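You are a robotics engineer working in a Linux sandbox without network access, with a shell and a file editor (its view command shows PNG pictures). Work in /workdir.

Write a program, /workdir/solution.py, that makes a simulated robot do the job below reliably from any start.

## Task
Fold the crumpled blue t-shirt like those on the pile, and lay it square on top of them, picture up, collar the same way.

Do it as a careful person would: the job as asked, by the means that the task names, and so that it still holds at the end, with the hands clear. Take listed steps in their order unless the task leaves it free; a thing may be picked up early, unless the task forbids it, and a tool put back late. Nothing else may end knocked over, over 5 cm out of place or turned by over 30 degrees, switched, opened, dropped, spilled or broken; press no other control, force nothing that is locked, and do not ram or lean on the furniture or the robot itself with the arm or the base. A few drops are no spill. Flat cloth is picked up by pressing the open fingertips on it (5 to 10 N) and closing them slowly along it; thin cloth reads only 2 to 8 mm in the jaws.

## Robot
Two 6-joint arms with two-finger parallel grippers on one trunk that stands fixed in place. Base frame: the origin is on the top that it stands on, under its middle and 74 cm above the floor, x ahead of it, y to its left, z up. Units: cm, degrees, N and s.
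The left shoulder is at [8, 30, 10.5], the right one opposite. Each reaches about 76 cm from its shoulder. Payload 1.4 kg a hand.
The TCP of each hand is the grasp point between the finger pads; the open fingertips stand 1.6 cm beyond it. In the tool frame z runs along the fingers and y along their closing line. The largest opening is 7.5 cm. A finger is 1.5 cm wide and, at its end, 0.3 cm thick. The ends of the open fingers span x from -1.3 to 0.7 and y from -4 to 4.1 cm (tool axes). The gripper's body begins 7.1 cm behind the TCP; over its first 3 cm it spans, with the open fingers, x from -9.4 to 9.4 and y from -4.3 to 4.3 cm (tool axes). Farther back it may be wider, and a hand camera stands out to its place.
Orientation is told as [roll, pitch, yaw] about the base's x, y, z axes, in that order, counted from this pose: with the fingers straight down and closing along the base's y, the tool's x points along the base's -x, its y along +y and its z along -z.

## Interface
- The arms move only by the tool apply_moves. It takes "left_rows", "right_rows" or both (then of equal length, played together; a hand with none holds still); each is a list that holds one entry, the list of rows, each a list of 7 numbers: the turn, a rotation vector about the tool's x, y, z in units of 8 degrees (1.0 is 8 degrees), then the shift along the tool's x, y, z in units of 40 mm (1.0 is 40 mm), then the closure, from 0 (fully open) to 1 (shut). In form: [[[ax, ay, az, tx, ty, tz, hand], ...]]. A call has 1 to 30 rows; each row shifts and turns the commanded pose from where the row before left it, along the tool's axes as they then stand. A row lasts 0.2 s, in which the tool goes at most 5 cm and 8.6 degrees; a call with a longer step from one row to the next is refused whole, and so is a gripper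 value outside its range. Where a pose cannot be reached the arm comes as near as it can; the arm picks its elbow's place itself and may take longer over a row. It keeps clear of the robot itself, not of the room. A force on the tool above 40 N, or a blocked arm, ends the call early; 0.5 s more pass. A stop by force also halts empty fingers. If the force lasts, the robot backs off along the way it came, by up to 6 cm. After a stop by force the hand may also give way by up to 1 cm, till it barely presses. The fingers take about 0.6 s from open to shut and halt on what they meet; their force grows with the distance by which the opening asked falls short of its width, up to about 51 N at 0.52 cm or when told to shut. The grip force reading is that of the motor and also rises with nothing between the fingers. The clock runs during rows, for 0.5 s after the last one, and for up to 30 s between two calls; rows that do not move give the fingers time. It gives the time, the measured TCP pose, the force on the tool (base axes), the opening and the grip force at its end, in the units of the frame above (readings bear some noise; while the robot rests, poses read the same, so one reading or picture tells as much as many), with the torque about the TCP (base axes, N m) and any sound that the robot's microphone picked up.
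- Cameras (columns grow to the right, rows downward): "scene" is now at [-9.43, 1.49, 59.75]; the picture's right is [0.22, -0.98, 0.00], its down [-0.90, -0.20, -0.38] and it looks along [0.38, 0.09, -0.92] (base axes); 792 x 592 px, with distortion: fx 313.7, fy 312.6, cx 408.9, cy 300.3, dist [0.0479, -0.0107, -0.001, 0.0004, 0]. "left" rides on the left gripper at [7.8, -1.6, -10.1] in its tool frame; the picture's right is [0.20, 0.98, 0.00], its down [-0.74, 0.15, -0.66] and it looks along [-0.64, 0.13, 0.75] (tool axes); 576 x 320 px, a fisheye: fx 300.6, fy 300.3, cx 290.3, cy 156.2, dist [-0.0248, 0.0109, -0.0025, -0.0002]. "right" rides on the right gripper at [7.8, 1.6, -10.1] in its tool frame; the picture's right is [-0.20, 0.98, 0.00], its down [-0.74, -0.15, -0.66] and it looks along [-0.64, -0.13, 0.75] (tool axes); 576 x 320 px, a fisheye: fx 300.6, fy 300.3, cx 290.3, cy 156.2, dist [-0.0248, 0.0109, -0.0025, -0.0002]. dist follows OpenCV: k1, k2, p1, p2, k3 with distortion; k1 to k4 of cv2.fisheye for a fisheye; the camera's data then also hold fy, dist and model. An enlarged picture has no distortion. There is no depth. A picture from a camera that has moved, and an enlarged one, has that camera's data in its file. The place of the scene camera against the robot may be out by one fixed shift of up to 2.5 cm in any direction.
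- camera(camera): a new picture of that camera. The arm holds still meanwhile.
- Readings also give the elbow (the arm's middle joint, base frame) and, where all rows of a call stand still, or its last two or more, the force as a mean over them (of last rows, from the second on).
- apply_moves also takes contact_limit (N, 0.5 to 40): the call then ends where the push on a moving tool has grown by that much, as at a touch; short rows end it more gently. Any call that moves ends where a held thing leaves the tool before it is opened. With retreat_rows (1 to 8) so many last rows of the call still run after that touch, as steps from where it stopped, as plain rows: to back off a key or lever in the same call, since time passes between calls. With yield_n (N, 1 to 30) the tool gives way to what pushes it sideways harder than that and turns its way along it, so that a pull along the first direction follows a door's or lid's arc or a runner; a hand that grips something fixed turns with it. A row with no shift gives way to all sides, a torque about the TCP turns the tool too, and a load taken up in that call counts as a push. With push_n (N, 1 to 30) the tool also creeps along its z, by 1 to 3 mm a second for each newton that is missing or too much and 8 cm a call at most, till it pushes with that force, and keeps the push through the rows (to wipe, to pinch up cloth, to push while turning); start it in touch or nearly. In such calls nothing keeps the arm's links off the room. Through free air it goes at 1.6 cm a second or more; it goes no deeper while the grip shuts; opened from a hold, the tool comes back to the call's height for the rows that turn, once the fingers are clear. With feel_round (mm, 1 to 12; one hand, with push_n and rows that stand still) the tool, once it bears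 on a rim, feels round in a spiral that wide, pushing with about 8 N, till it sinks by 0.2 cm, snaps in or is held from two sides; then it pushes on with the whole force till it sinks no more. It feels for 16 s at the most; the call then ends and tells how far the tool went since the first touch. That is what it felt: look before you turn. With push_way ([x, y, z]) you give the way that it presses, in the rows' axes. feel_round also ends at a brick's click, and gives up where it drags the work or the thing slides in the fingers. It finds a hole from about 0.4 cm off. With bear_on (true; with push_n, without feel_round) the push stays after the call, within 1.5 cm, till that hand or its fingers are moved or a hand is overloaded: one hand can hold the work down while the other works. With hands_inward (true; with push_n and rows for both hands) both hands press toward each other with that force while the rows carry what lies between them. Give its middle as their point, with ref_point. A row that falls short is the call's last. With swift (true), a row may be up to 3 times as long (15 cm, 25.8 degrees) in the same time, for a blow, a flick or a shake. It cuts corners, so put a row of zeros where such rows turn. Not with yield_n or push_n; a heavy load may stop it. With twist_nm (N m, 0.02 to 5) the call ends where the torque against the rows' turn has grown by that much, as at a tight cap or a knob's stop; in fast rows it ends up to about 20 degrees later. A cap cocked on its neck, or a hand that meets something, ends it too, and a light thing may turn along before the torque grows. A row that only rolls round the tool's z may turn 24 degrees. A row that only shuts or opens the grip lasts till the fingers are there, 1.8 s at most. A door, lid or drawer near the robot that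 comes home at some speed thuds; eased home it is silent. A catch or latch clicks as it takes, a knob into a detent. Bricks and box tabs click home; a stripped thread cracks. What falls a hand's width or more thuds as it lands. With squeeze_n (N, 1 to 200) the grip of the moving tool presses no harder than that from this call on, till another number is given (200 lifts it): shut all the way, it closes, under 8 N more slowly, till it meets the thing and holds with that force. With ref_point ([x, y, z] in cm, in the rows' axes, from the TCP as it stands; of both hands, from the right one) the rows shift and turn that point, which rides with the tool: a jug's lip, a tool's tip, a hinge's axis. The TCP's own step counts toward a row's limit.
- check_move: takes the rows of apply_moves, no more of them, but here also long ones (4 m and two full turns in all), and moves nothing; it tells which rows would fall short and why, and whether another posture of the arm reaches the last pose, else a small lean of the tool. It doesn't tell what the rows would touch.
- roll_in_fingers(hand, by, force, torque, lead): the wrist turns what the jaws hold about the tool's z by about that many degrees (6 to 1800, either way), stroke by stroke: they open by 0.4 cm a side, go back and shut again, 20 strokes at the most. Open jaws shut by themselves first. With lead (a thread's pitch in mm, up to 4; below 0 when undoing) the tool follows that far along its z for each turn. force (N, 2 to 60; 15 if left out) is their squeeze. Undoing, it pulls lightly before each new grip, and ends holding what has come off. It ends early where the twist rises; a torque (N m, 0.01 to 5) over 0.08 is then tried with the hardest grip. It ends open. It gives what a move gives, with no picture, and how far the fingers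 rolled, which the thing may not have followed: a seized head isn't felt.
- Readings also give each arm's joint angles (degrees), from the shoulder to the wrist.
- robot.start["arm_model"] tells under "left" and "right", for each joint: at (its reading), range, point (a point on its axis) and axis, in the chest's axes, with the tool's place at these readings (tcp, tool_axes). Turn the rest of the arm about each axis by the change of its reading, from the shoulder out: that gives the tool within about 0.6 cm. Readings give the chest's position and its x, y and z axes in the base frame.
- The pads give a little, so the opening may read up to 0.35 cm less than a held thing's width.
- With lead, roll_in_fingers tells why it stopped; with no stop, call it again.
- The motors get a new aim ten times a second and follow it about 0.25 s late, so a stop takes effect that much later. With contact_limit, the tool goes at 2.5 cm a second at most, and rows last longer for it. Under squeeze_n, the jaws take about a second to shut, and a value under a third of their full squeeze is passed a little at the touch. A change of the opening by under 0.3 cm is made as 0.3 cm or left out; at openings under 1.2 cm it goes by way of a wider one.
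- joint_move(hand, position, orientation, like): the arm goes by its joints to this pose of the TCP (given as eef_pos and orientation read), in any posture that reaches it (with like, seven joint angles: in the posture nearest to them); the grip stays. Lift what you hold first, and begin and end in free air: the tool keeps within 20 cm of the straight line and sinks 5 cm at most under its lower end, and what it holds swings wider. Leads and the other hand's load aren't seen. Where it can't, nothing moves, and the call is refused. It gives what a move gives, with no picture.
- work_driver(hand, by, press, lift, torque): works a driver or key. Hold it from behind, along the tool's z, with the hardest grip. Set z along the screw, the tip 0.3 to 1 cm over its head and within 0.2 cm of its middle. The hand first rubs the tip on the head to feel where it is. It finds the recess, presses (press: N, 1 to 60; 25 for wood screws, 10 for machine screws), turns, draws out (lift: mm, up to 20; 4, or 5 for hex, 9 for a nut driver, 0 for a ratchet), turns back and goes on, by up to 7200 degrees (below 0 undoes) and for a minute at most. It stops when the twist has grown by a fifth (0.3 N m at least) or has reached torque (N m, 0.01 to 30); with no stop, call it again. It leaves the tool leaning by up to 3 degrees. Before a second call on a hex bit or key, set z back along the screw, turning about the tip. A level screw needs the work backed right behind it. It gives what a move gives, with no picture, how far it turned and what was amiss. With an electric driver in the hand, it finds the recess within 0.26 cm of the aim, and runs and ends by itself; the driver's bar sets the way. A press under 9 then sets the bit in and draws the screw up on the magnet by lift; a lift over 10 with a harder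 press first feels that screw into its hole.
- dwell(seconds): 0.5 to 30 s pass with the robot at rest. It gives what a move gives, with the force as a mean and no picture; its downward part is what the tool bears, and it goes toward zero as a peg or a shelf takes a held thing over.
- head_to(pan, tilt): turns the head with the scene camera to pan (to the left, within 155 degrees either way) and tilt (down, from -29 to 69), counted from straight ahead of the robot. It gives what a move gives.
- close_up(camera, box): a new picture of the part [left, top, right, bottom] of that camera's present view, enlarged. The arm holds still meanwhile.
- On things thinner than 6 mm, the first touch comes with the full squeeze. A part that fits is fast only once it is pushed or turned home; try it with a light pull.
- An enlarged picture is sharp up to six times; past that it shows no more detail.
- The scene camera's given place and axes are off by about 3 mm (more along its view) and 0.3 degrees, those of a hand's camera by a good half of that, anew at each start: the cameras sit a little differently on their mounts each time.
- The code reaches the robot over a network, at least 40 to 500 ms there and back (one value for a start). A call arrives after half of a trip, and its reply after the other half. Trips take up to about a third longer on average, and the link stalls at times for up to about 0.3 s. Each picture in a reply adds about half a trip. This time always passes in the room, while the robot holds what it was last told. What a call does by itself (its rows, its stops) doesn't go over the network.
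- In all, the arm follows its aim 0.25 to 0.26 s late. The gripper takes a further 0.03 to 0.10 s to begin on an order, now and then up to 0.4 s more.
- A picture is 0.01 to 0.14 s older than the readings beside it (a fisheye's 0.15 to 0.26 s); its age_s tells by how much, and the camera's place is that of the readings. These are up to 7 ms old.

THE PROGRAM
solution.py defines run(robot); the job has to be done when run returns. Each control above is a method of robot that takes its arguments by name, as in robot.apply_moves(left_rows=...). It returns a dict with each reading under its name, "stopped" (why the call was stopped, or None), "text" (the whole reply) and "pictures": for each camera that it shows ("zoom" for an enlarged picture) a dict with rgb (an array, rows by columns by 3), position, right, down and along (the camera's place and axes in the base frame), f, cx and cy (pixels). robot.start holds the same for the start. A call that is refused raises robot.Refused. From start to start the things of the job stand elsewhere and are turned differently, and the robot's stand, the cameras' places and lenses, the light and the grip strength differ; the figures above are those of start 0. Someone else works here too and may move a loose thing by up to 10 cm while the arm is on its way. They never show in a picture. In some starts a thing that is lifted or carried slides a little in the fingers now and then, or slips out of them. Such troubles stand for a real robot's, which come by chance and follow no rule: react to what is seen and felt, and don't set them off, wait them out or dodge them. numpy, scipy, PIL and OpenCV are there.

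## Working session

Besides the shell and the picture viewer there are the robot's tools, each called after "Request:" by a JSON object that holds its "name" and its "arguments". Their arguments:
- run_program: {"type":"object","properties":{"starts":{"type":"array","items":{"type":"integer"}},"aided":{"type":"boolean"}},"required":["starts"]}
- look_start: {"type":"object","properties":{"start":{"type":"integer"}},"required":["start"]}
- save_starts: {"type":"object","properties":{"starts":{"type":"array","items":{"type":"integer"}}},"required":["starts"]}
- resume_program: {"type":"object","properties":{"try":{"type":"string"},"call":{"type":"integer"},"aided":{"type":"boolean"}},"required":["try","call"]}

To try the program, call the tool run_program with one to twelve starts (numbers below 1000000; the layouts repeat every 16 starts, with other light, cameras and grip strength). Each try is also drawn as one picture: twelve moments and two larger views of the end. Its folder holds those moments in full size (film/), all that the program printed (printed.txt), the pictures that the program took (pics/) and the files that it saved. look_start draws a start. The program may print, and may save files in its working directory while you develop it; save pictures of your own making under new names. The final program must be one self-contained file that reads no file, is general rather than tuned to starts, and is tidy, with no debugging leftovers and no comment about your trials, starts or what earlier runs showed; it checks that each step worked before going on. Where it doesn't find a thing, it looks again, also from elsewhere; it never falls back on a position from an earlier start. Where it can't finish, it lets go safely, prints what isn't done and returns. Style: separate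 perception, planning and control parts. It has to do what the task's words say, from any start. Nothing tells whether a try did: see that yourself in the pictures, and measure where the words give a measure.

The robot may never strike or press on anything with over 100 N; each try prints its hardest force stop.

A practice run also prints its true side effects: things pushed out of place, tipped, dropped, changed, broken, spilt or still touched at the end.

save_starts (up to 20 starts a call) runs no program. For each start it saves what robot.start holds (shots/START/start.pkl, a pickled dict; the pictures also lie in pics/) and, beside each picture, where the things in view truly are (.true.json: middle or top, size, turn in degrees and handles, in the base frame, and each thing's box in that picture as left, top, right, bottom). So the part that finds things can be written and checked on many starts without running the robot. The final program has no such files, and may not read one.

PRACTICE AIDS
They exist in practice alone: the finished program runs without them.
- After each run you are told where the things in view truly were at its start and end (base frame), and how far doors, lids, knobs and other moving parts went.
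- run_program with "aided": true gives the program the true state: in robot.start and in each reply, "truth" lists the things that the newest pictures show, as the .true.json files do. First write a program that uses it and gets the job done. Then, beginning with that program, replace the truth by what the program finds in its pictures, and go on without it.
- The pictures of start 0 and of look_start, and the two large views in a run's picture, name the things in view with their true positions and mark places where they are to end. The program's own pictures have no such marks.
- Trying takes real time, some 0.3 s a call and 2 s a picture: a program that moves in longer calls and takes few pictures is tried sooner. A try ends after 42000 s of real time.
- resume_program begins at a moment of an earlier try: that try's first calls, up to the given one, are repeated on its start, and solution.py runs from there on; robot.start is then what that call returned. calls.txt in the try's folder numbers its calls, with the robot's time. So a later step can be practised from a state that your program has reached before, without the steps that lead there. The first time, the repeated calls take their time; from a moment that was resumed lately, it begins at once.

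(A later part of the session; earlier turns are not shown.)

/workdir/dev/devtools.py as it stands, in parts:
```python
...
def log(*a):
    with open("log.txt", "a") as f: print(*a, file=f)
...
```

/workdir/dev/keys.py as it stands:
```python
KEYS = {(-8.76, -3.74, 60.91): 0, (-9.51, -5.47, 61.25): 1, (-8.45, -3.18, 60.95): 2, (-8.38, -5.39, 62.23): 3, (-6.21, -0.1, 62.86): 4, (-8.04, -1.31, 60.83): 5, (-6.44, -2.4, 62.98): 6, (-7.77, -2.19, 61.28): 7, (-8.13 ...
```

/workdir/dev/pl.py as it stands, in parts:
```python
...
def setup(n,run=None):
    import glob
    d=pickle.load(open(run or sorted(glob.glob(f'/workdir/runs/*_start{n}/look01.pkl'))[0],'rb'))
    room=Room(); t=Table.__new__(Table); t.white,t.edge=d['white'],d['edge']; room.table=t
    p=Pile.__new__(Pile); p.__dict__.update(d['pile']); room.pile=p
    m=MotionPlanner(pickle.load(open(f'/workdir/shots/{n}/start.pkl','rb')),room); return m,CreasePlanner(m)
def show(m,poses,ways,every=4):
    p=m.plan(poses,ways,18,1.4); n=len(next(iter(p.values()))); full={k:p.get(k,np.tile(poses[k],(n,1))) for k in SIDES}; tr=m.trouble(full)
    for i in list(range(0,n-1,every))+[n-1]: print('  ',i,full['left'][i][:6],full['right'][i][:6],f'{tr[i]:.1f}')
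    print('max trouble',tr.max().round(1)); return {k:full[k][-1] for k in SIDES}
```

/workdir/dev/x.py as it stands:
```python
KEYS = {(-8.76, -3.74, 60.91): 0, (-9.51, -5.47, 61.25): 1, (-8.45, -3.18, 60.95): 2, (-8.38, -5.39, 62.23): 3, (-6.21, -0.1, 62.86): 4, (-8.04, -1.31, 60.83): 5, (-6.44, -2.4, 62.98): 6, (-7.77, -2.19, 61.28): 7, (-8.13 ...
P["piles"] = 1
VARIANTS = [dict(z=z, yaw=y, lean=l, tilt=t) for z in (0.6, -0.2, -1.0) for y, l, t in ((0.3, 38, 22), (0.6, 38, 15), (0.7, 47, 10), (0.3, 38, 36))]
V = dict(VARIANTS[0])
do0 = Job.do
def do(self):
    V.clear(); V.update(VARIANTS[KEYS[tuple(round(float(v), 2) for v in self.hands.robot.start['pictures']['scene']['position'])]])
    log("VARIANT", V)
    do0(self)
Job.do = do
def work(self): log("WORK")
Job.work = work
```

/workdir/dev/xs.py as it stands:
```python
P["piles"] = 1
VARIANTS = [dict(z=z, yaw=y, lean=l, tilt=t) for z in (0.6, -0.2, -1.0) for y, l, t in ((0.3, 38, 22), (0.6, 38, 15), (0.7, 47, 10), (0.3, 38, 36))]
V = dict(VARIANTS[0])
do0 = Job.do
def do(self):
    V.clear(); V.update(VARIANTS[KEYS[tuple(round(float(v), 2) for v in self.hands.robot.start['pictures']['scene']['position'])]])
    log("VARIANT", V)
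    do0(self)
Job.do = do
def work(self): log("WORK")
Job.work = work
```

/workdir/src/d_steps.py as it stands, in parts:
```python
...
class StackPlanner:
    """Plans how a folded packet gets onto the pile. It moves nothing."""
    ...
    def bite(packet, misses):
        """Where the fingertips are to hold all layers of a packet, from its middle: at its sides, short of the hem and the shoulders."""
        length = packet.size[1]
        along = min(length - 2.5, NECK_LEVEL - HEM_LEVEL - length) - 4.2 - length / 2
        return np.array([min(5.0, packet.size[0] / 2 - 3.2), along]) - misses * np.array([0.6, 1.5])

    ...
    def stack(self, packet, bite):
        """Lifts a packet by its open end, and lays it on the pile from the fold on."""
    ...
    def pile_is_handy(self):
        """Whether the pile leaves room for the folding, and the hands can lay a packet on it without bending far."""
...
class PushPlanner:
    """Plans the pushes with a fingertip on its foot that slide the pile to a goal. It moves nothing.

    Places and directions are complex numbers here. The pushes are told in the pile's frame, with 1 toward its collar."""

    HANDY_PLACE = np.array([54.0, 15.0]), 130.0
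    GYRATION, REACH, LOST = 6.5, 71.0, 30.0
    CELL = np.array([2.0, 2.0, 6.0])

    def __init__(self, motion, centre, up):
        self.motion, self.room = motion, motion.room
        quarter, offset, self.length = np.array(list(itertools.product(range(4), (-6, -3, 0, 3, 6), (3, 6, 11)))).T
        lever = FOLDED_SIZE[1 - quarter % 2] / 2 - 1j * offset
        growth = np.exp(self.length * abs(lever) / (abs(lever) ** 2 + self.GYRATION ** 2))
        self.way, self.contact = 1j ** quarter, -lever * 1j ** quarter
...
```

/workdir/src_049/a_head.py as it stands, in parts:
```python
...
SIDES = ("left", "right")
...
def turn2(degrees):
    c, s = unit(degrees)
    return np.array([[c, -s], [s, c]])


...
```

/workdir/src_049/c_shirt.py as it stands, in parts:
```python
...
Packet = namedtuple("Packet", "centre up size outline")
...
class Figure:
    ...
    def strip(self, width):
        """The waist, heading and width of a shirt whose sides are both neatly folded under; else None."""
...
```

```bash
cd /workdir; cat > dev/pp.py <<'E'
import re,sys,glob,numpy as np
for n in sys.argv[2:]:
    out=None;true='';e=[]
    for l in open(f'/workdir/runs/{sys.argv[1]}_start{n}/log.txt'):
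        if l.startswith(('VARIANT','WORK')): print('##',n,l.strip()[:150])
        if l.startswith('   pile') and out:
            v=[float(x) for x in re.findall(r'-?\d+\.?\d*',l)]
            print(out,'|',true,'| see',np.round(v[:4],0).astype(int),round(v[4],1),'z',e[1:2],stop); out=None
        if l.startswith('   push'):
            v=[float(x) for x in re.findall(r'-?\d+\.?\d*',l)]; side=l.split()[1][0]
            out=f'  {side} ({v[0]:.0f},{v[1]:.0f}) L{v[4]:.0f} {v[5]:.0f}'; e=[]; stop=''
        if l.startswith('[slide_pile'):
            if 'STOP' in l: stop='STOP'
            e.append(float(re.search(r'\| '+side+r' \[([^\]]*)\]',l).group(1).split()[2]))
            m=re.search(r'PILE (.*)',l)
            p=sorted(eval(m.group(1)),key=lambda q:q[0][2]); true=str(p)
            if len(p)==2:
                a=np.radians(p[0][1]); d=np.subtract(p[1][0],p[0][0])[:2]@np.array([[np.cos(a),-np.sin(a)],[np.sin(a),np.cos(a)]])
                true=f'{p[0][0][:2]} {p[0][1]:.0f} shear {d.round(1)} {p[1][1]-p[0][1]:.0f}'
E
python3 dev/pp.py 051 109 125 141 157 173 189
```

```text
## 109 VARIANT {'z': 0.6, 'yaw': 0.3, 'lean': 38, 'tilt': 22}
  r (-11,-3) L11 15 | [68.6, -5.4] 8 shear [-0.2 -0.3] 3 | see [ 68  -6 102   4] 0.3 z [0.3] 
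  r (-11,-3) L11 15 | [65.0, 4.1] 17 shear [-0.5  0.1] 2 | see [ 65   4 110   4] 0.3 z [0.3] 
  r (-11,-3) L11 15 | [60.4, 13.3] 25 shear [-1.   0.6] 2 | see [ 60  13 117   4] 0.3 z [0.5] 
  r (-11,-3) L6 7 | [57.4, 17.8] 29 shear [-0.9  0.8] 2 | see [ 56  18 121   4] 0.4 z [0.4] 
  l (11,-3) L11 -15 | [60.0, 9.0] 14 shear [-0.1 -0.6] 2 | see [ 60   8 108   4] 1.0 z [-0.4] 
  r (-11,-3) L11 15 | [55.6, 17.0] 26 shear [-0.8 -0.1] 2 | see [ 55  16 119   4] 0.7 z [0.5] 
## 109 WORK
  l (11,0) L11 0 | [59.9, 6.9] 19 shear [-0.5 -0.6] 2 | see [ 60   6 112   4] 0.6 z [-0.3] 
  l (11,0) L11 0 | [63.5, -4.0] 17 shear [-0.3 -0.4] 3 | see [ 63  -5 111   4] 0.5 z [-0.3] 
  l (11,-3) L11 -15 | [65.3, -12.6] 3 shear [-0.4 -2.9] -1 | see [ 65 -15  92   4] 2.6 z [1.7] 
  r (0,9) L6 0 | [70.9, -12.2] 1 shear [ 0.1 -2.8] -2 | see [ 71 -14  90   4] 2.7 z [0.2] 
## 125 VARIANT {'z': 0.6, 'yaw': 0.6, 'lean': 38, 'tilt': 15}
  r (-11,-3) L11 15 | [68.3, -4.6] 8 shear [-0.2  0.1] 3 | see [ 68  -4 102   4] 0.1 z [0.3] 
  r (-11,-3) L11 15 | [64.8, 5.9] 14 shear [-0.4  0.2] 3 | see [ 64   6 109   4] 0.2 z [0.4] 
  l (11,-6) L11 -24 | [65.4, -1.5] -4 shear [-1.4 -0.8] 1 | see [64 -2 90  4] 0.8 z [1.0] 
  r (-11,-6) L11 24 | [62.3, 7.6] 8 shear [-0.2  0.2] -2 | see [62  8 97  4] 0.9 z [0.8] 
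  l (11,-3) L6 -7 | [63.5, 2.7] -3 shear [-1.1 -0.3] -3 | see [62  2 84  4] 0.5 z [0.4] 
  r (-11,-6) L11 24 | [60.5, 11.1] 15 shear [0.  0.4] -5 | see [ 60  11 100   4] 1.4 z [0.4] 
  l (11,-3) L6 -7 | [61.5, 6.7] 1 shear [-0.4 -0.4] -6 | see [61  6 86  4] 0.9 z [-0.1] 
  r (-11,-6) L11 24 | [59.1, 14.4] 17 shear [-0.1  0.4] -7 | see [ 59  14 101   4] 1.5 z [0.4] 
  l (11,0) L11 0 | [61.1, 4.2] 12 shear [ 0.  -0.8] -8 | see [61  4 93  4] 1.4 z [-0.1] 
  r (-11,-6) L11 24 | [59.5, 12.1] 24 shear [-0.1  1.3] -9 | see [ 57  12 104   6] 1.6 z [0.4] 
  l (11,3) L6 7 | [61.2, 8.6] 35 shear [ 0.4 -0.4] -5 | see [ 59   8 121   6] 1.4 z [-0.0] 
  r (-11,-3) L11 15 | [55.1, 17.3] 39 shear [0.9 0.6] -6 | see [ 53  17 126   6] 1.3 z [0.4] 
## 125 WORK
  l (11,-3) L11 -15 | [60.2, 9.3] 24 shear [ 0.5 -0.6] -6 | see [ 58   9 108   6] 0.8 z [-0.4] 
  l (11,0) L11 0 | [65.0, -0.1] 30 shear [ 0.6 -0.4] -6 | see [ 63   0 116   6] 1.7 z [-0.2] 
  l (11,-3) L11 -15 | [68.7, -8.4] 19 shear [ 0.8 -0.8] -6 | see [ 67  -8 105   6] 1.5 z [0.5] 
  l (11,-3) L6 -7 | [69.7, -13.2] 14 shear [ 1.2 -0.9] -6 | see [ 68 -13 100   6] 1.6 z [0.0] 
  r (6,9) L3 -7 | [70.7, -12.8] 6 shear [ 1.3 -1. ] -6 | see [ 69 -13  92   6] 1.4 z [0.2] 
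## 141 VARIANT {'z': 0.6, 'yaw': 0.7, 'lean': 47, 'tilt': 10}
  r (-11,-3) L11 15 | [69.1, -5.2] 6 shear [-0.3  0.2] 2 | see [69 -6 99  4] 0.5 z [0.3] 
  r (-11,-3) L11 15 | [] | see [ 67   5 106   4] 1.6 z [0.6] 
  l (11,-6) L11 -24 | [65.6, -3.7] -2 shear [-0.4 -0.5] -1 | see [65 -5 89  4] 0.7 z [0.2] 
  r (-11,-6) L11 24 | [64.4, 4.5] 5 shear [0.5 0.7] -3 | see [65  4 91  4] 1.8 z [1.5] 
  l (11,-3) L6 -7 | [64.5, -1.1] -5 shear [-0.5 -0.1] -4 | see [64 -2 81  4] 1.2 z [-0.4] 
  r (-11,-6) L11 24 | [61.9, 6.2] 15 shear [0.5 0.7] -6 | see [60  6 99  6] 1.7 z [0.5] 
  r (-11,-6) L11 24 | [58.7, 14.6] 30 shear [-0.1  1.2] -6 | see [ 56  14 114   6] 1.4 z [0.7] 
  l (11,0) L6 0 | [61.2, 10.0] 30 shear [-0.  -0.2] -5 | see [ 61   9 117   4] 1.5 z [-0.2] 
  r (-11,-3) L11 15 | [56.2, 18.2] 36 shear [1.  1.4] -6 | see [ 55  18 120   6] 0.4 z [0.7] 
  l (11,0) L3 0 | [57.3, 16.6] 35 shear [ 1.2 -0.4] -4 | see [ 56  16 122   6] 0.5 z [-0.2] 
## 141 WORK
  l (11,-3) L11 -15 | [61.8, 7.6] 19 shear [ 1.4 -0.9] -5 | see [ 61   6 104   6] 0.4 z [0.4] 
  l (11,0) L11 0 | [66.4, -3.2] 24 shear [ 0.9 -0.6] -4 | see [ 65  -4 111   6] 1.0 z [-0.3] 
  l (11,-3) L11 -15 | [68.9, -12.7] 14 shear [ 1.8 -1.2] -4 | see [ 68 -14 101   6] 1.0 z [1.1] 
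  r (6,9) L3 -7 | [70.5, -12.2] 4 shear [ 1.6 -1.1] -4 | see [ 70 -13  90   6] 0.9 z [0.2] 
  l (11,3) L3 3 | [70.9, -14.7] 9 shear [ 1.8 -1.2] -3 | see [ 70 -16  98   6] 1.1 z [-0.3] 
## 157 VARIANT {'z': 0.6, 'yaw': 0.3, 'lean': 38, 'tilt': 36}
  r (-11,-3) L11 15 | [68.2, -5.0] 9 shear [-0.3 -0.4] 2 | see [ 68  -6 103   4] 0.2 z [0.3] 
  r (-11,-3) L11 15 | [64.4, 4.0] 18 shear [-0.7 -0.2] 3 | see [ 64   3 112   4] 0.2 z [0.3] 
  r (-11,-3) L11 15 | [59.6, 12.5] 27 shear [-1.   0.2] 2 | see [ 58  12 121   4] 0.2 z [0.4] 
  r (-11,-3) L6 7 | [55.9, 16.7] 31 shear [-1.   0.3] 2 | see [ 55  16 123   4] 0.2 z [0.4] 
## 157 WORK
  l (11,-3) L11 -15 | [59.5, 7.8] 16 shear [-0.5 -0.2] 2 | see [ 59   7 107   4] 0.6 z [-0.3] 
  l (11,0) L11 0 | [62.5, -2.8] 16 shear [-0.4 -0.2] 1 | see [ 62  -4 108   4] 0.2 z [-0.2] 
  l (11,-3) L11 -15 | [64.1, -12.7] 1 shear [-0.6 -0.6] 0 | see [ 63 -14  91   4] 0.6 z [-0.0] 
  r (0,9) L6 0 | [69.5, -12.7] -3 shear [-0.4 -0.4] 0 | see [ 69 -13  87   4] 0.7 z [0.2] 
## 173 VARIANT {'z': -0.2, 'yaw': 0.3, 'lean': 38, 'tilt': 22}
  r (-11,-3) L11 15 | [68.9, -4.7] 6 shear [-0.2  0. ] 3 | see [ 69  -5 100   4] 0.6 z [0.2] 
  r (-11,-3) L11 15 | [66.0, 5.2] 13 shear [0.6 0.7] 5 | see [ 66   5 108   4] 1.6 z [0.4] 
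  l (11,-6) L11 -24 | [66.0, -2.9] -3 shear [-0.5 -0.9] 3 | see [66 -4 91  4] 1.0 z [-0.4] 
  r (-11,-6) L11 24 | [65.3, 6.3] 2 shear [1.5 1.2] -7 | see [64  6 90  6] 1.6 z [1.5] 
  l (11,0) L6 0 | [65.3, 2.1] 5 shear [ 2.  -0.5] -5 | see [65  1 89  6] 0.2 z [-0.2] 
  l (11,-3) L3 -3 | [65.4, -0.2] 2 shear [ 1.8 -0.4] -4 | see [65 -1 89  6] 0.6 z [-0.3] 
  r (-11,-6) L11 24 | [63.5, 8.2] 15 shear [1.8 0.1] -5 | see [ 63   8 100   6] 0.5 z [0.8] 
  l (11,-3) L11 -15 | [64.1, -1.4] 2 shear [ 1.7 -0.4] -5 | see [63 -2 90  6] 0.8 z [-0.3] 
  r (-11,-6) L11 24 | [61.4, 6.2] 18 shear [1.5 0.1] -4 | see [ 60   6 103   6] 0.3 z [0.3] 
  r (-11,-6) L11 24 | [59.2, 15.3] 27 shear [1.2 0.8] -4 | see [ 58  16 113   6] 0.4 z [1.1] 
  l (11,0) L11 0 | [63.3, 6.3] 24 shear [ 1.1 -0.3] -5 | see [ 62   6 108   6] 0.4 z [-0.4] 
  r (-11,-3) L11 15 | [59.0, 15.8] 28 shear [1.3 0.3] -5 | see [ 58  16 112   6] 0.1 z [0.4] 
## 173 WORK
  l (11,0) L11 0 | [([60.4, 12.0, 1.0], 27.0)] | see [ 59  11 115   6] 0.5 z [-0.1] STOP
  l (11,0) L11 0 | [65.7, 2.1] 28 shear [ 1.1 -0.6] -3 | see [ 64   2 117   6] 1.1 z [-0.2] 
  l (11,-3) L11 -15 | [68.2, -7.3] 13 shear [ 1.7 -0.9] -2 | see [ 68  -8 102   6] 1.0 z [-0.7] 
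  l (11,-3) L6 -7 | [69.0, -12.7] 9 shear [ 1.9 -0.9] -3 | see [ 68 -13  98   6] 1.1 z [-0.7] 
  r (6,9) L3 -7 | [70.3, -12.5] 3 shear [ 1.6 -0.9] -2 | see [ 69 -13  92   6] 1.1 z [0.1] 
## 189 VARIANT {'z': -0.2, 'yaw': 0.6, 'lean': 38, 'tilt': 15}
  r (-11,-3) L11 15 | [68.9, -4.6] 6 shear [-0.4  0.2] 2 | see [69 -4 97  4] 0.4 z [0.3] 
  r (-11,-3) L11 15 | [66.2, 5.6] 13 shear [-0.1  0.3] 3 | see [ 66   6 105   4] 0.6 z [0.4] 
  l (11,-6) L11 -24 | [66.1, -2.6] -4 shear [-1.2 -0.9] 2 | see [65 -4 90  4] 0.8 z [-0.5] 
  r (-11,-6) L11 24 | [65.6, 6.6] 0 shear [-0.3  0.9] -3 | see [65  6 89  4] 1.7 z [1.2] 
  l (11,0) L11 0 | [65.4, -3.4] -1 shear [-0.4 -0.1] -2 | see [65 -4 90  4] 0.8 z [-0.3] 
  r (-11,-6) L11 24 | [62.5, 5.3] 11 shear [1.4 1.5] -8 | see [61  5 92  6] 2.0 z [1.7] 
  r (-11,-6) L11 24 | [60.4, 13.8] 27 shear [0.5 1.9] -8 | see [ 58  14 108   6] 1.6 z [0.4] 
  l (11,0) L6 0 | [62.2, 9.9] 24 shear [ 0.5 -0.4] -8 | see [ 60  10 106   6] 0.5 z [-0.3] 
  r (-11,-3) L11 15 | [58.3, 19.5] 29 shear [0.6 0.1] -8 | see [ 56  19 112   6] 0.5 z [0.5] 
  l (11,-3) L11 -15 | [60.2, 10.7] 13 shear [ 1.3 -0.7] -8 | see [59 10 95  6] 0.5 z [-0.3] 
  l (11,3) L3 3 | [60.9, 9.2] 16 shear [ 1.1 -0.9] -7 | see [60  8 99  6] 0.6 z [-0.2] 
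  r (-11,-6) L6 12 | [59.7, 12.8] 22 shear [0.7 0.4] -6 | see [ 58  13 106   6] 0.7 z [0.4] 
  l (11,0) L11 0 | [63.6, 3.2] 23 shear [ 0.6 -0.7] -6 | see [ 62   3 108   6] 0.9 z [-0.2] 
  l (11,0) L11 0 | [68.1, -6.5] 26 shear [ 0.5 -0.4] -6 | see [ 66  -7 110   6] 1.4 z [-0.2] 
  r (11,-3) L11 -15 | [71.3, -15.3] 24 shear [ 1.  -1.7] -3 | see [ 70 -16 113   6] 1.1 z [0.3] 
  r (11,-6) L6 -12 | [] | see [ 71 -19 107   6] 0.7 z [0.4] 
```

```bash
cd /workdir; sed -i 's/GYRATION, REACH, LOST = 6.5, 71.0, 30.0/GYRATION, REACH, LOST = 8.5, 71.5, 30.0/; s/np.array(\[54.0, 15.0\]), 130.0/np.array([54.0, 17.0]), 126.0/' src/d_steps.py
python3 - <<'E'
s=open('/workdir/dev/xs.py').read()
import re
s=re.sub(r'VARIANTS = .*','VARIANTS = [dict(z=z, yaw=y, lean=l, tilt=t) for z in (0.6, 0.9, 0.6) for y, l, t in ((0.3, 38, 36), (0.3, 33, 44), (0.15, 36, 40), (0.3, 38, 36))]',s)
open('/workdir/dev/xs.py','w').write(s)
E
cat > /tmp/p3.py <<'E'
def log(*a): print(*a,end=' ')
exec(open('/workdir/dev/pl.py').read())
def place(m,c,up):
    p=m.room.pile; p.centre=np.array(c,float); p.up=up; p.axes=turn2(up-90); p.height=4.2
m,_=setup(13,'/workdir/runs/041_start61/look01.pkl'); S=StackPlanner(m)
for c,up in (((54,17),126),((57,17),126),((57,16),115),((54,14),112),((53.3,32.3),136),((46.2,25.2),136)):
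    place(m,c,up); print(c,up,S.pile_is_handy())
    pk=Packet(np.array([27.,8]),90,np.array([19,22.5]),None); bite=S.bite(pk,0); lift,carry,lay=S.stack(pk,bite)
    poses={s:np.r_[lift[s][-1][:6],1] for s in SIDES}
    poses=show(m,poses,carry,50); poses=show(m,poses,lay,50)
E
python3 /tmp/p3.py | grep -v "^   0"; cat dev/keys.py dev/xs.py > dev/x.py; bash dev/mk.sh 275 x.py
```

```text
   handy 0.006330682266626874 19.413670329920773 (54, 17) 126 True
   12 [ 64.5  15.6  22.  -51.7  43.   27.5] [ 54.    8.   22.  126.3  10.6 -54.3] 0.0
max trouble 44.6
   10 [ 57.2  25.6   5.7 -35.1  27.2 -17.1] [ 46.8  18.    5.7 126.   10.  -45. ] 0.0
max trouble 0.0
   handy 0.022343139874484868 24.629436892046275 (57, 17) 126 True
   13 [ 67.5  15.6  22.  -49.3  50.1  27.9] [ 57.    8.   22.  126.3  10.6 -51.9] 0.0
max trouble 45.0
   11 [ 60.2  25.6   5.7 -25.8  29.6 -16.7] [ 49.8  18.    5.7 126.   10.  -45. ] 0.0
max trouble 0.0
   handy 0.017735137885568523 32.772969272584376 (57, 16) 115 True
   12 [ 67.   12.7  22.  -57.8  51.6  28.4] [ 55.3   7.2  22.  115.4  11.1 -49.4] 0.0
max trouble 44.4
   12 [ 61.8  23.8   5.7 -34.7  37.  -17.4] [ 50.1  18.4   5.7 115.   10.  -45. ] 0.0
max trouble 0.6
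   handy 0.0010479533300154433 34.023980166042534 (54, 14) 112 True
   11 [ 63.8  10.1  22.  -61.1  42.5  30.9] [ 51.8   5.3  22.  116.4  11.5 -53. ] 0.0
max trouble 44.4
   11 [ 59.2  21.5   5.7 -52.   42.6 -19.2] [ 47.2  16.7   5.7 112.   10.  -45. ] 0.0
max trouble 0.3
   handy 11.390020776396458 76.6683886684942 (53.3, 32.3) 136 False
   15 [ 63.8  32.8  22.  -42.9  25.9  37.4] [ 54.9  23.5  22.  132.1   9.4 -74.1] 0.0
max trouble 42.3
   19 [ 55.   41.3   5.7 -99.3 -43.4 -10.1] [ 46.   32.    5.7 185.1 -38.5 -49.3] 30.7
max trouble 30.7
   handy 0.5336497062606588 20.610971069538223 (46.2, 25.2) 136 True
   11 [ 56.7  25.7  22.  -46.   27.   20.5] [ 47.8  16.4  22.  135.8  10.1 -55.1] 0.0
max trouble 41.7
   8 [ 47.9  34.2   5.7 -43.1  -4.5   0.6] [ 38.9  24.9   5.7 136.   10.  -45. ] 0.7
max trouble 0.7
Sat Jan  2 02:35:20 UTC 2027
```

Request:
{"name": "run_program", "arguments": {"starts": [109,125,141,157,173,189,205,221,237,253,269,285], "aided": true}}

```text
start 109: the program ran to its end; ended at 138 s after 104 calls; force stops 0; side effects: shirt pile was pushed out of place; picture: runs/052_start109/film.png
truly, at the start (base frame, cm): blue t-shirt middle [30.7, -16.6, 2.4], its own corners (two of the hem, then the upper outer ends) [[27.7, -16.1, 0.1], [29.3, -18.1, 0.1], [36.2, -16.4, 0.1], [26.1, -23.4, 0.7]], the middle of its top edge [33.1, -11.0, 1.0], 23% lying open; folded blue t-shirt middle [70.5, -14.9, 3.1], turned 1.0 degrees; folded blue t-shirt middle [71.3, -15.0, 1.0], turned -1.0 degrees
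truly, at the end (base frame, cm): blue t-shirt middle [30.7, -16.6, 2.4], its own corners (two of the hem, then the upper outer ends) [[27.7, -16.1, 0.1], [29.3, -18.1, 0.1], [36.2, -16.4, 0.1], [26.1, -23.4, 0.7]], the middle of its top edge [33.1, -11.0, 1.0], 23% lying open
Not done: the shirt is not folded and on the pile; the pile was not seen back in its place.

start 125: the program ran to its end; ended at 169 s after 132 calls; force stops 0; side effects: shirt pile was pushed out of place; shirt pile was pushed out of place; picture: runs/052_start125/film.png
truly, at the start (base frame, cm): blue t-shirt middle [30.7, -16.6, 2.4], its own corners (two of the hem, then the upper outer ends) [[27.7, -16.1, 0.1], [29.3, -18.1, 0.1], [36.2, -16.4, 0.1], [26.1, -23.4, 0.7]], the middle of its top edge [33.1, -11.0, 1.0], 23% lying open; folded blue t-shirt middle [70.5, -14.9, 3.1], turned 1.0 degrees; folded blue t-shirt middle [71.3, -15.0, 1.0], turned -1.0 degrees
truly, at the end (base frame, cm): blue t-shirt middle [30.7, -16.6, 2.4], its own corners (two of the hem, then the upper outer ends) [[27.7, -16.1, 0.1], [29.3, -18.1, 0.1], [36.2, -16.4, 0.1], [26.1, -23.4, 0.7]], the middle of its top edge [33.1, -11.0, 1.0], 23% lying open
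Not done: the shirt is not folded and on the pile; the pile was not seen back in its place.

start 141: the program ran to its end; ended at 290 s after 224 calls; force stops 0; side effects: none; picture: runs/052_start141/film.png
truly, at the start (base frame, cm): blue t-shirt middle [30.7, -16.6, 2.4], its own corners (two of the hem, then the upper outer ends) [[27.7, -16.1, 0.1], [29.3, -18.1, 0.1], [36.2, -16.4, 0.1], [26.1, -23.4, 0.7]], the middle of its top edge [33.1, -11.0, 1.0], 23% lying open; folded blue t-shirt middle [70.5, -14.9, 3.1], turned 1.0 degrees; folded blue t-shirt middle [71.3, -15.0, 1.0], turned -1.0 degrees
truly, at the end (base frame, cm): blue t-shirt middle [30.8, -16.6, 2.2], its own corners (two of the hem, then the upper outer ends) [[27.7, -16.1, 0.1], [29.3, -18.1, 0.1], [36.2, -16.4, 0.1], [26.1, -23.4, 0.7]], the middle of its top edge [32.9, -10.7, 0.9], 24% lying open
Not done: the shirt is not folded and on the pile.

start 157: the program ran to its end; ended at 164 s after 128 calls; force stops 0; side effects: none; picture: runs/052_start157/film.png
truly, at the start (base frame, cm): blue t-shirt middle [30.7, -16.6, 2.4], its own corners (two of the hem, then the upper outer ends) [[27.7, -16.1, 0.1], [29.3, -18.1, 0.1], [36.2, -16.4, 0.1], [26.1, -23.4, 0.7]], the middle of its top edge [33.1, -11.0, 1.0], 23% lying open; folded blue t-shirt middle [70.5, -14.9, 3.1], turned 1.0 degrees; folded blue t-shirt middle [71.3, -15.0, 1.0], turned -1.0 degrees
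truly, at the end (base frame, cm): blue t-shirt middle [30.7, -16.6, 2.4], its own corners (two of the hem, then the upper outer ends) [[27.7, -16.1, 0.1], [29.3, -18.1, 0.1], [36.2, -16.4, 0.1], [26.1, -23.4, 0.7]], the middle of its top edge [33.1, -11.0, 1.0], 23% lying open
Not done: the shirt is not folded and on the pile.

start 173: the program ran to its end; ended at 193 s after 140 calls; force stops 0; side effects: none; picture: runs/052_start173/film.png
truly, at the start (base frame, cm): blue t-shirt middle [30.7, -16.6, 2.4], its own corners (two of the hem, then the upper outer ends) [[27.7, -16.1, 0.1], [29.3, -18.1, 0.1], [36.2, -16.4, 0.1], [26.1, -23.4, 0.7]], the middle of its top edge [33.1, -11.0, 1.0], 23% lying open; folded blue t-shirt middle [70.5, -14.9, 3.1], turned 1.0 degrees; folded blue t-shirt middle [71.3, -15.0, 1.0], turned -1.0 degrees
truly, at the end (base frame, cm): blue t-shirt middle [30.7, -16.6, 2.4], its own corners (two of the hem, then the upper outer ends) [[27.7, -16.1, 0.1], [29.3, -18.1, 0.1], [36.2, -16.4, 0.1], [26.1, -23.4, 0.7]], the middle of its top edge [33.1, -11.0, 1.0], 23% lying open
Not done: the shirt is not folded and on the pile.

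start 189: the program ran to its end; ended at 338 s after 213 calls; force stops 0; side effects: none; picture: runs/052_start189/film.png
truly, at the start (base frame, cm): blue t-shirt middle [30.7, -16.6, 2.4], its own corners (two of the hem, then the upper outer ends) [[27.7, -16.1, 0.1], [29.3, -18.1, 0.1], [36.2, -16.4, 0.1], [26.1, -23.4, 0.7]], the middle of its top edge [33.1, -11.0, 1.0], 23% lying open; folded blue t-shirt middle [70.5, -14.9, 3.1], turned 1.0 degrees; folded blue t-shirt middle [71.3, -15.0, 1.0], turned -1.0 degrees
truly, at the end (base frame, cm): blue t-shirt middle [30.7, -16.6, 2.4], its own corners (two of the hem, then the upper outer ends) [[27.7, -16.1, 0.1], [29.3, -18.1, 0.1], [36.2, -16.4, 0.1], [26.1, -23.4, 0.7]], the middle of its top edge [33.1, -11.0, 1.0], 23% lying open
Not done: the shirt is not folded and on the pile.

start 205: the program ran to its end; ended at 138 s after 112 calls; force stops 0; side effects: shirt pile was pushed out of place; shirt pile was pushed out of place; picture: runs/052_start205/film.png
truly, at the start (base frame, cm): blue t-shirt middle [30.7, -16.6, 2.4], its own corners (two of the hem, then the upper outer ends) [[27.7, -16.1, 0.1], [29.3, -18.1, 0.1], [36.2, -16.4, 0.1], [26.1, -23.4, 0.7]], the middle of its top edge [33.1, -11.0, 1.0], 23% lying open; folded blue t-shirt middle [70.5, -14.9, 3.1], turned 1.0 degrees; folded blue t-shirt middle [71.3, -15.0, 1.0], turned -1.0 degrees
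truly, at the end (base frame, cm): blue t-shirt middle [30.7, -16.6, 2.4], its own corners (two of the hem, then the upper outer ends) [[27.7, -16.1, 0.1], [29.3, -18.1, 0.1], [36.2, -16.4, 0.1], [26.1, -23.4, 0.7]], the middle of its top edge [33.1, -11.0, 1.0], 23% lying open
Not done: the shirt is not folded and on the pile; the pile was not seen back in its place.

start 221: the program ran to its end; ended at 191 s after 140 calls; force stops 1, the hardest at 40 N; side effects: none; picture: runs/052_start221/film.png
truly, at the start (base frame, cm): blue t-shirt middle [30.7, -16.6, 2.4], its own corners (two of the hem, then the upper outer ends) [[27.7, -16.1, 0.1], [29.3, -18.1, 0.1], [36.2, -16.4, 0.1], [26.1, -23.4, 0.7]], the middle of its top edge [33.1, -11.0, 1.0], 23% lying open; folded blue t-shirt middle [70.5, -14.9, 3.1], turned 1.0 degrees; folded blue t-shirt middle [71.3, -15.0, 1.0], turned -1.0 degrees
truly, at the end (base frame, cm): blue t-shirt middle [30.7, -16.6, 2.4], its own corners (two of the hem, then the upper outer ends) [[27.7, -16.1, 0.1], [29.3, -18.1, 0.1], [36.2, -16.4, 0.1], [26.1, -23.4, 0.7]], the middle of its top edge [33.1, -11.0, 1.0], 23% lying open
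Not done: the shirt is not folded and on the pile.

start 237: the program ran to its end; ended at 172 s after 128 calls; force stops 0; side effects: none; picture: runs/052_start237/film.png
truly, at the start (base frame, cm): blue t-shirt middle [30.7, -16.6, 2.4], its own corners (two of the hem, then the upper outer ends) [[27.7, -16.1, 0.1], [29.3, -18.1, 0.1], [36.2, -16.4, 0.1], [26.1, -23.4, 0.7]], the middle of its top edge [33.1, -11.0, 1.0], 23% lying open; folded blue t-shirt middle [70.5, -14.9, 3.1], turned 1.0 degrees; folded blue t-shirt middle [71.3, -15.0, 1.0], turned -1.0 degrees
truly, at the end (base frame, cm): blue t-shirt middle [30.8, -16.6, 2.2], its own corners (two of the hem, then the upper outer ends) [[27.7, -16.1, 0.1], [29.3, -18.1, 0.1], [36.2, -16.4, 0.1], [26.1, -23.4, 0.7]], the middle of its top edge [32.9, -10.7, 0.9], 24% lying open
Not done: the shirt is not folded and on the pile.

start 253: the program ran to its end; ended at 285 s after 200 calls; force stops 0; side effects: none; picture: runs/052_start253/film.png
truly, at the start (base frame, cm): blue t-shirt middle [30.7, -16.6, 2.4], its own corners (two of the hem, then the upper outer ends) [[27.7, -16.1, 0.1], [29.3, -18.1, 0.1], [36.2, -16.4, 0.1], [26.1, -23.4, 0.7]], the middle of its top edge [33.1, -11.0, 1.0], 23% lying open; folded blue t-shirt middle [70.5, -14.9, 3.1], turned 1.0 degrees; folded blue t-shirt middle [71.3, -15.0, 1.0], turned -1.0 degrees
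truly, at the end (base frame, cm): blue t-shirt middle [30.7, -16.6, 2.4], its own corners (two of the hem, then the upper outer ends) [[27.7, -16.1, 0.1], [29.3, -18.1, 0.1], [36.2, -16.4, 0.1], [26.1, -23.4, 0.7]], the middle of its top edge [33.1, -11.0, 1.0], 23% lying open
Not done: the shirt is not folded and on the pile.

start 269: the program ran to its end; ended at 149 s after 116 calls; force stops 0; side effects: shirt pile was pushed out of place; picture: runs/052_start269/film.png
truly, at the start (base frame, cm): blue t-shirt middle [30.7, -16.6, 2.4], its own corners (two of the hem, then the upper outer ends) [[27.7, -16.1, 0.1], [29.3, -18.1, 0.1], [36.2, -16.4, 0.1], [26.1, -23.4, 0.7]], the middle of its top edge [33.1, -11.0, 1.0], 23% lying open; folded blue t-shirt middle [70.5, -14.9, 3.1], turned 1.0 degrees; folded blue t-shirt middle [71.3, -15.0, 1.0], turned -1.0 degrees
truly, at the end (base frame, cm): blue t-shirt middle [30.7, -16.6, 2.4], its own corners (two of the hem, then the upper outer ends) [[27.7, -16.1, 0.1], [29.3, -18.1, 0.1], [36.2, -16.4, 0.1], [26.1, -23.4, 0.7]], the middle of its top edge [33.1, -11.0, 1.0], 23% lying open
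Not done: the shirt is not folded and on the pile; the pile was not seen back in its place.

start 285: the program ran to its end; ended at 187 s after 140 calls; force stops 1, the hardest at 40 N; side effects: none; picture: runs/052_start285/film.png
truly, at the start (base frame, cm): blue t-shirt middle [30.7, -16.6, 2.4], its own corners (two of the hem, then the upper outer ends) [[27.7, -16.1, 0.1], [29.3, -18.1, 0.1], [36.2, -16.4, 0.1], [26.1, -23.4, 0.7]], the middle of its top edge [33.1, -11.0, 1.0], 23% lying open; folded blue t-shirt middle [70.5, -14.9, 3.1], turned 1.0 degrees; folded blue t-shirt middle [71.3, -15.0, 1.0], turned -1.0 degrees
truly, at the end (base frame, cm): blue t-shirt middle [30.8, -16.6, 2.2], its own corners (two of the hem, then the upper outer ends) [[27.7, -16.1, 0.1], [29.3, -18.1, 0.1], [36.2, -16.4, 0.1], [26.1, -23.4, 0.7]], the middle of its top edge [32.8, -10.6, 0.9], 24% lying open
Not done: the shirt is not folded and on the pile.
```

```bash
cd /workdir; ls; ls src dev; wc -l src/*; python3 dev/pp.py 052 109 125 205 269
```

```text
__pycache__
dev
pics
runs
shots
solution.py
src
src_026
src_030
src_035
src_037
src_038
src_039
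src_040
src_041
src_045
src_046
src_049
src_old
start0
dev:
ab.py
at.py
base.py
bias.py
both.sh
cl.py
devtools.py
e1.py
e10.py
e11.py
e12.py
e13.py
e14.py
e15.py
e16.py
e17.py
e2.py
e3.py
e4.py
e5.py
e6.py
e7.py
e8.py
e9.py
ed.py
fakeroom.py
fitcol.py
fitcol2.py
fitcol3.py
geo.py
heap.py
hemfeat.py
hemnow.py
hv.py
keys.py
kin.py
lg.sh
lib.py
lib2.py
lines.py
m3.py
mk.sh
mock.py
mont.py
per.py
pf.py
pk.py
pl.py
pp.py
prof.py
res.py
see.py
shape.py
shifts.json
show.sh
sk.py
sp.py
st.py
sum.sh
tr.py
tv.py
widths.py
wr.sh
x.py
xs.py
y.py
zoom.py

src:
a_head.py
b_view.py
c_shirt.py
d_motion.py
d_steps.py
e_control.py
g_job.py
   42 src/a_head.py
  201 src/b_view.py
  193 src/c_shirt.py
  181 src/d_motion.py
  325 src/d_steps.py
  277 src/e_control.py
  317 src/g_job.py
 1536 total
## 109 VARIANT {'z': 0.6, 'yaw': 0.3, 'lean': 38, 'tilt': 36}
  r (-11,-6) L6 10 | [74.4, -8.6] -19 shear [-0.3  0.9] 2 | see [74 -9 72  4] 1.7 z [0.3] 
  l (11,6) L6 10 | [75.7, -12.2] -13 shear [-0.5  0.4] 2 | see [ 75 -12  80   4] 0.9 z [-0.5] 
  r (-11,-3) L3 3 | [76.0, -9.8] -10 shear [-0.8  0.3] 2 | see [ 75 -10  83   4] 0.8 z [0.3] 
  l (11,6) L3 5 | [76.5, -10.9] -9 shear [-0.6  0.2] 2 | see [ 75 -11  84   4] 1.0 z [-0.4] 
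  r (-11,-0) L3 0 | [76.9, -8.6] -10 shear [-0.7  0.1] 3 | see [75 -9 84  4] 1.2 z [0.2] 
  r (-11,-0) L3 0 | [77.3, -6.2] -10 shear [-0.7 -0. ] 3 | see [76 -7 84  4] 1.5 z [0.3] 
  l (11,6) L6 10 | [78.3, -9.0] -2 shear [-0.1  0.1] 3 | see [ 79 -10  90   2] 1.5 z [0.1] 
## 125 VARIANT {'z': 0.6, 'yaw': 0.3, 'lean': 33, 'tilt': 44}
  r (-11,-3) L11 12 | [68.1, -4.2] 10 shear [-0.2 -0.3] 2 | see [ 68  -4 104   4] 0.1 z [0.5] 
  r (-11,-3) L11 12 | [64.5, 5.7] 16 shear [-0.2  0.1] 3 | see [ 64   6 111   4] 0.5 z [0.3] 
  r (-11,-3) L11 12 | [60.1, 15.5] 21 shear [-0.3  0.4] 3 | see [ 59  16 117   4] 0.9 z [0.3] 
  l (11,-3) L6 -6 | [60.9, 11.4] 13 shear [ 0.8 -0.9] -2 | see [ 62  11 102   4] 1.2 z [-0.8] 
  l (11,0) L11 0 | [62.8, 1.7] 8 shear [ 0.9 -1.7] -2 | see [64  1 96  4] 1.7 z [0.4] 
  r (-11,-6) L11 20 | [61.9, 10.9] 11 shear [3.5 1.1] -16 | see [59 10 90  8] 2.1 z [0.9] 
  l (11,6) L11 20 | [66.5, 6.9] 27 shear [2.5 1.6] -17 | see [ 63   8 101   8] 2.2 z [-0.2] 
## 205 VARIANT {'z': 0.9, 'yaw': 0.15, 'lean': 36, 'tilt': 40}
  r (-11,-3) L11 12 | [68.8, -4.9] 8 shear [-0.2 -0.2] 2 | see [ 68  -5 102   4] 0.2 z [0.3] 
  r (-11,-3) L11 12 | [65.4, 4.9] 16 shear [-0.6 -0.2] 3 | see [ 65   4 110   4] 0.2 z [0.4] 
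  r (-11,-3) L11 12 | [60.9, 14.0] 23 shear [-1.   0.2] 3 | see [ 60  14 117   4] 0.2 z [0.7] 
  r (-11,-3) L6 6 | [57.8, 19.1] 26 shear [-1.   0.5] 2 | see [ 56  19 120   4] 0.3 z [0.7] 
## 205 WORK
  l (11,-3) L11 -12 | [61.0, 10.4] 14 shear [-0.2 -0.7] 4 | see [ 61  10 109   4] 0.5 z [-0.1] 
  l (11,0) L11 0 | [64.7, 0.0] 17 shear [-0.3 -0.4] 4 | see [ 64  -1 112   4] 0.4 z [-0.2] 
## 269 VARIANT {'z': 0.6, 'yaw': 0.15, 'lean': 36, 'tilt': 40}
  r (-11,-6) L6 10 | [74.8, -8.3] -20 shear [-0.2  1.2] 1 | see [74 -8 72  4] 1.7 z [0.3] 
  l (11,6) L3 5 | [75.4, -10.1] -15 shear [-0.3  0.7] 2 | see [ 75 -10  78   4] 1.1 z [-0.5] 
  r (-11,-3) L3 3 | [75.8, -7.7] -12 shear [-0.5  0.6] 2 | see [75 -8 81  4] 1.1 z [0.3] 
  l (11,6) L3 5 | [76.3, -8.8] -12 shear [-0.5  0.5] 3 | see [75 -9 81  4] 1.0 z [-0.5] 
  l (11,6) L3 5 | [76.9, -9.8] -11 shear [-0.6  0.4] 2 | see [ 76 -10  84   4] 1.3 z [-0.6] 
  r (-11,-0) L3 0 | [77.2, -7.2] -11 shear [-0.6  0.4] 2 | see [76 -7 83  4] 1.6 z [0.2] 
  l (11,6) L3 5 | [77.7, -8.0] -10 shear [-0.7  0.4] 2 | see [76 -8 84  4] 2.1 z [-0.5] 
  l (11,6) L3 5 | [77.9, -8.7] -9 shear [-0.5  0.4] 3 | see [78 -9 87  2] 1.8 z [-0.4] 
```

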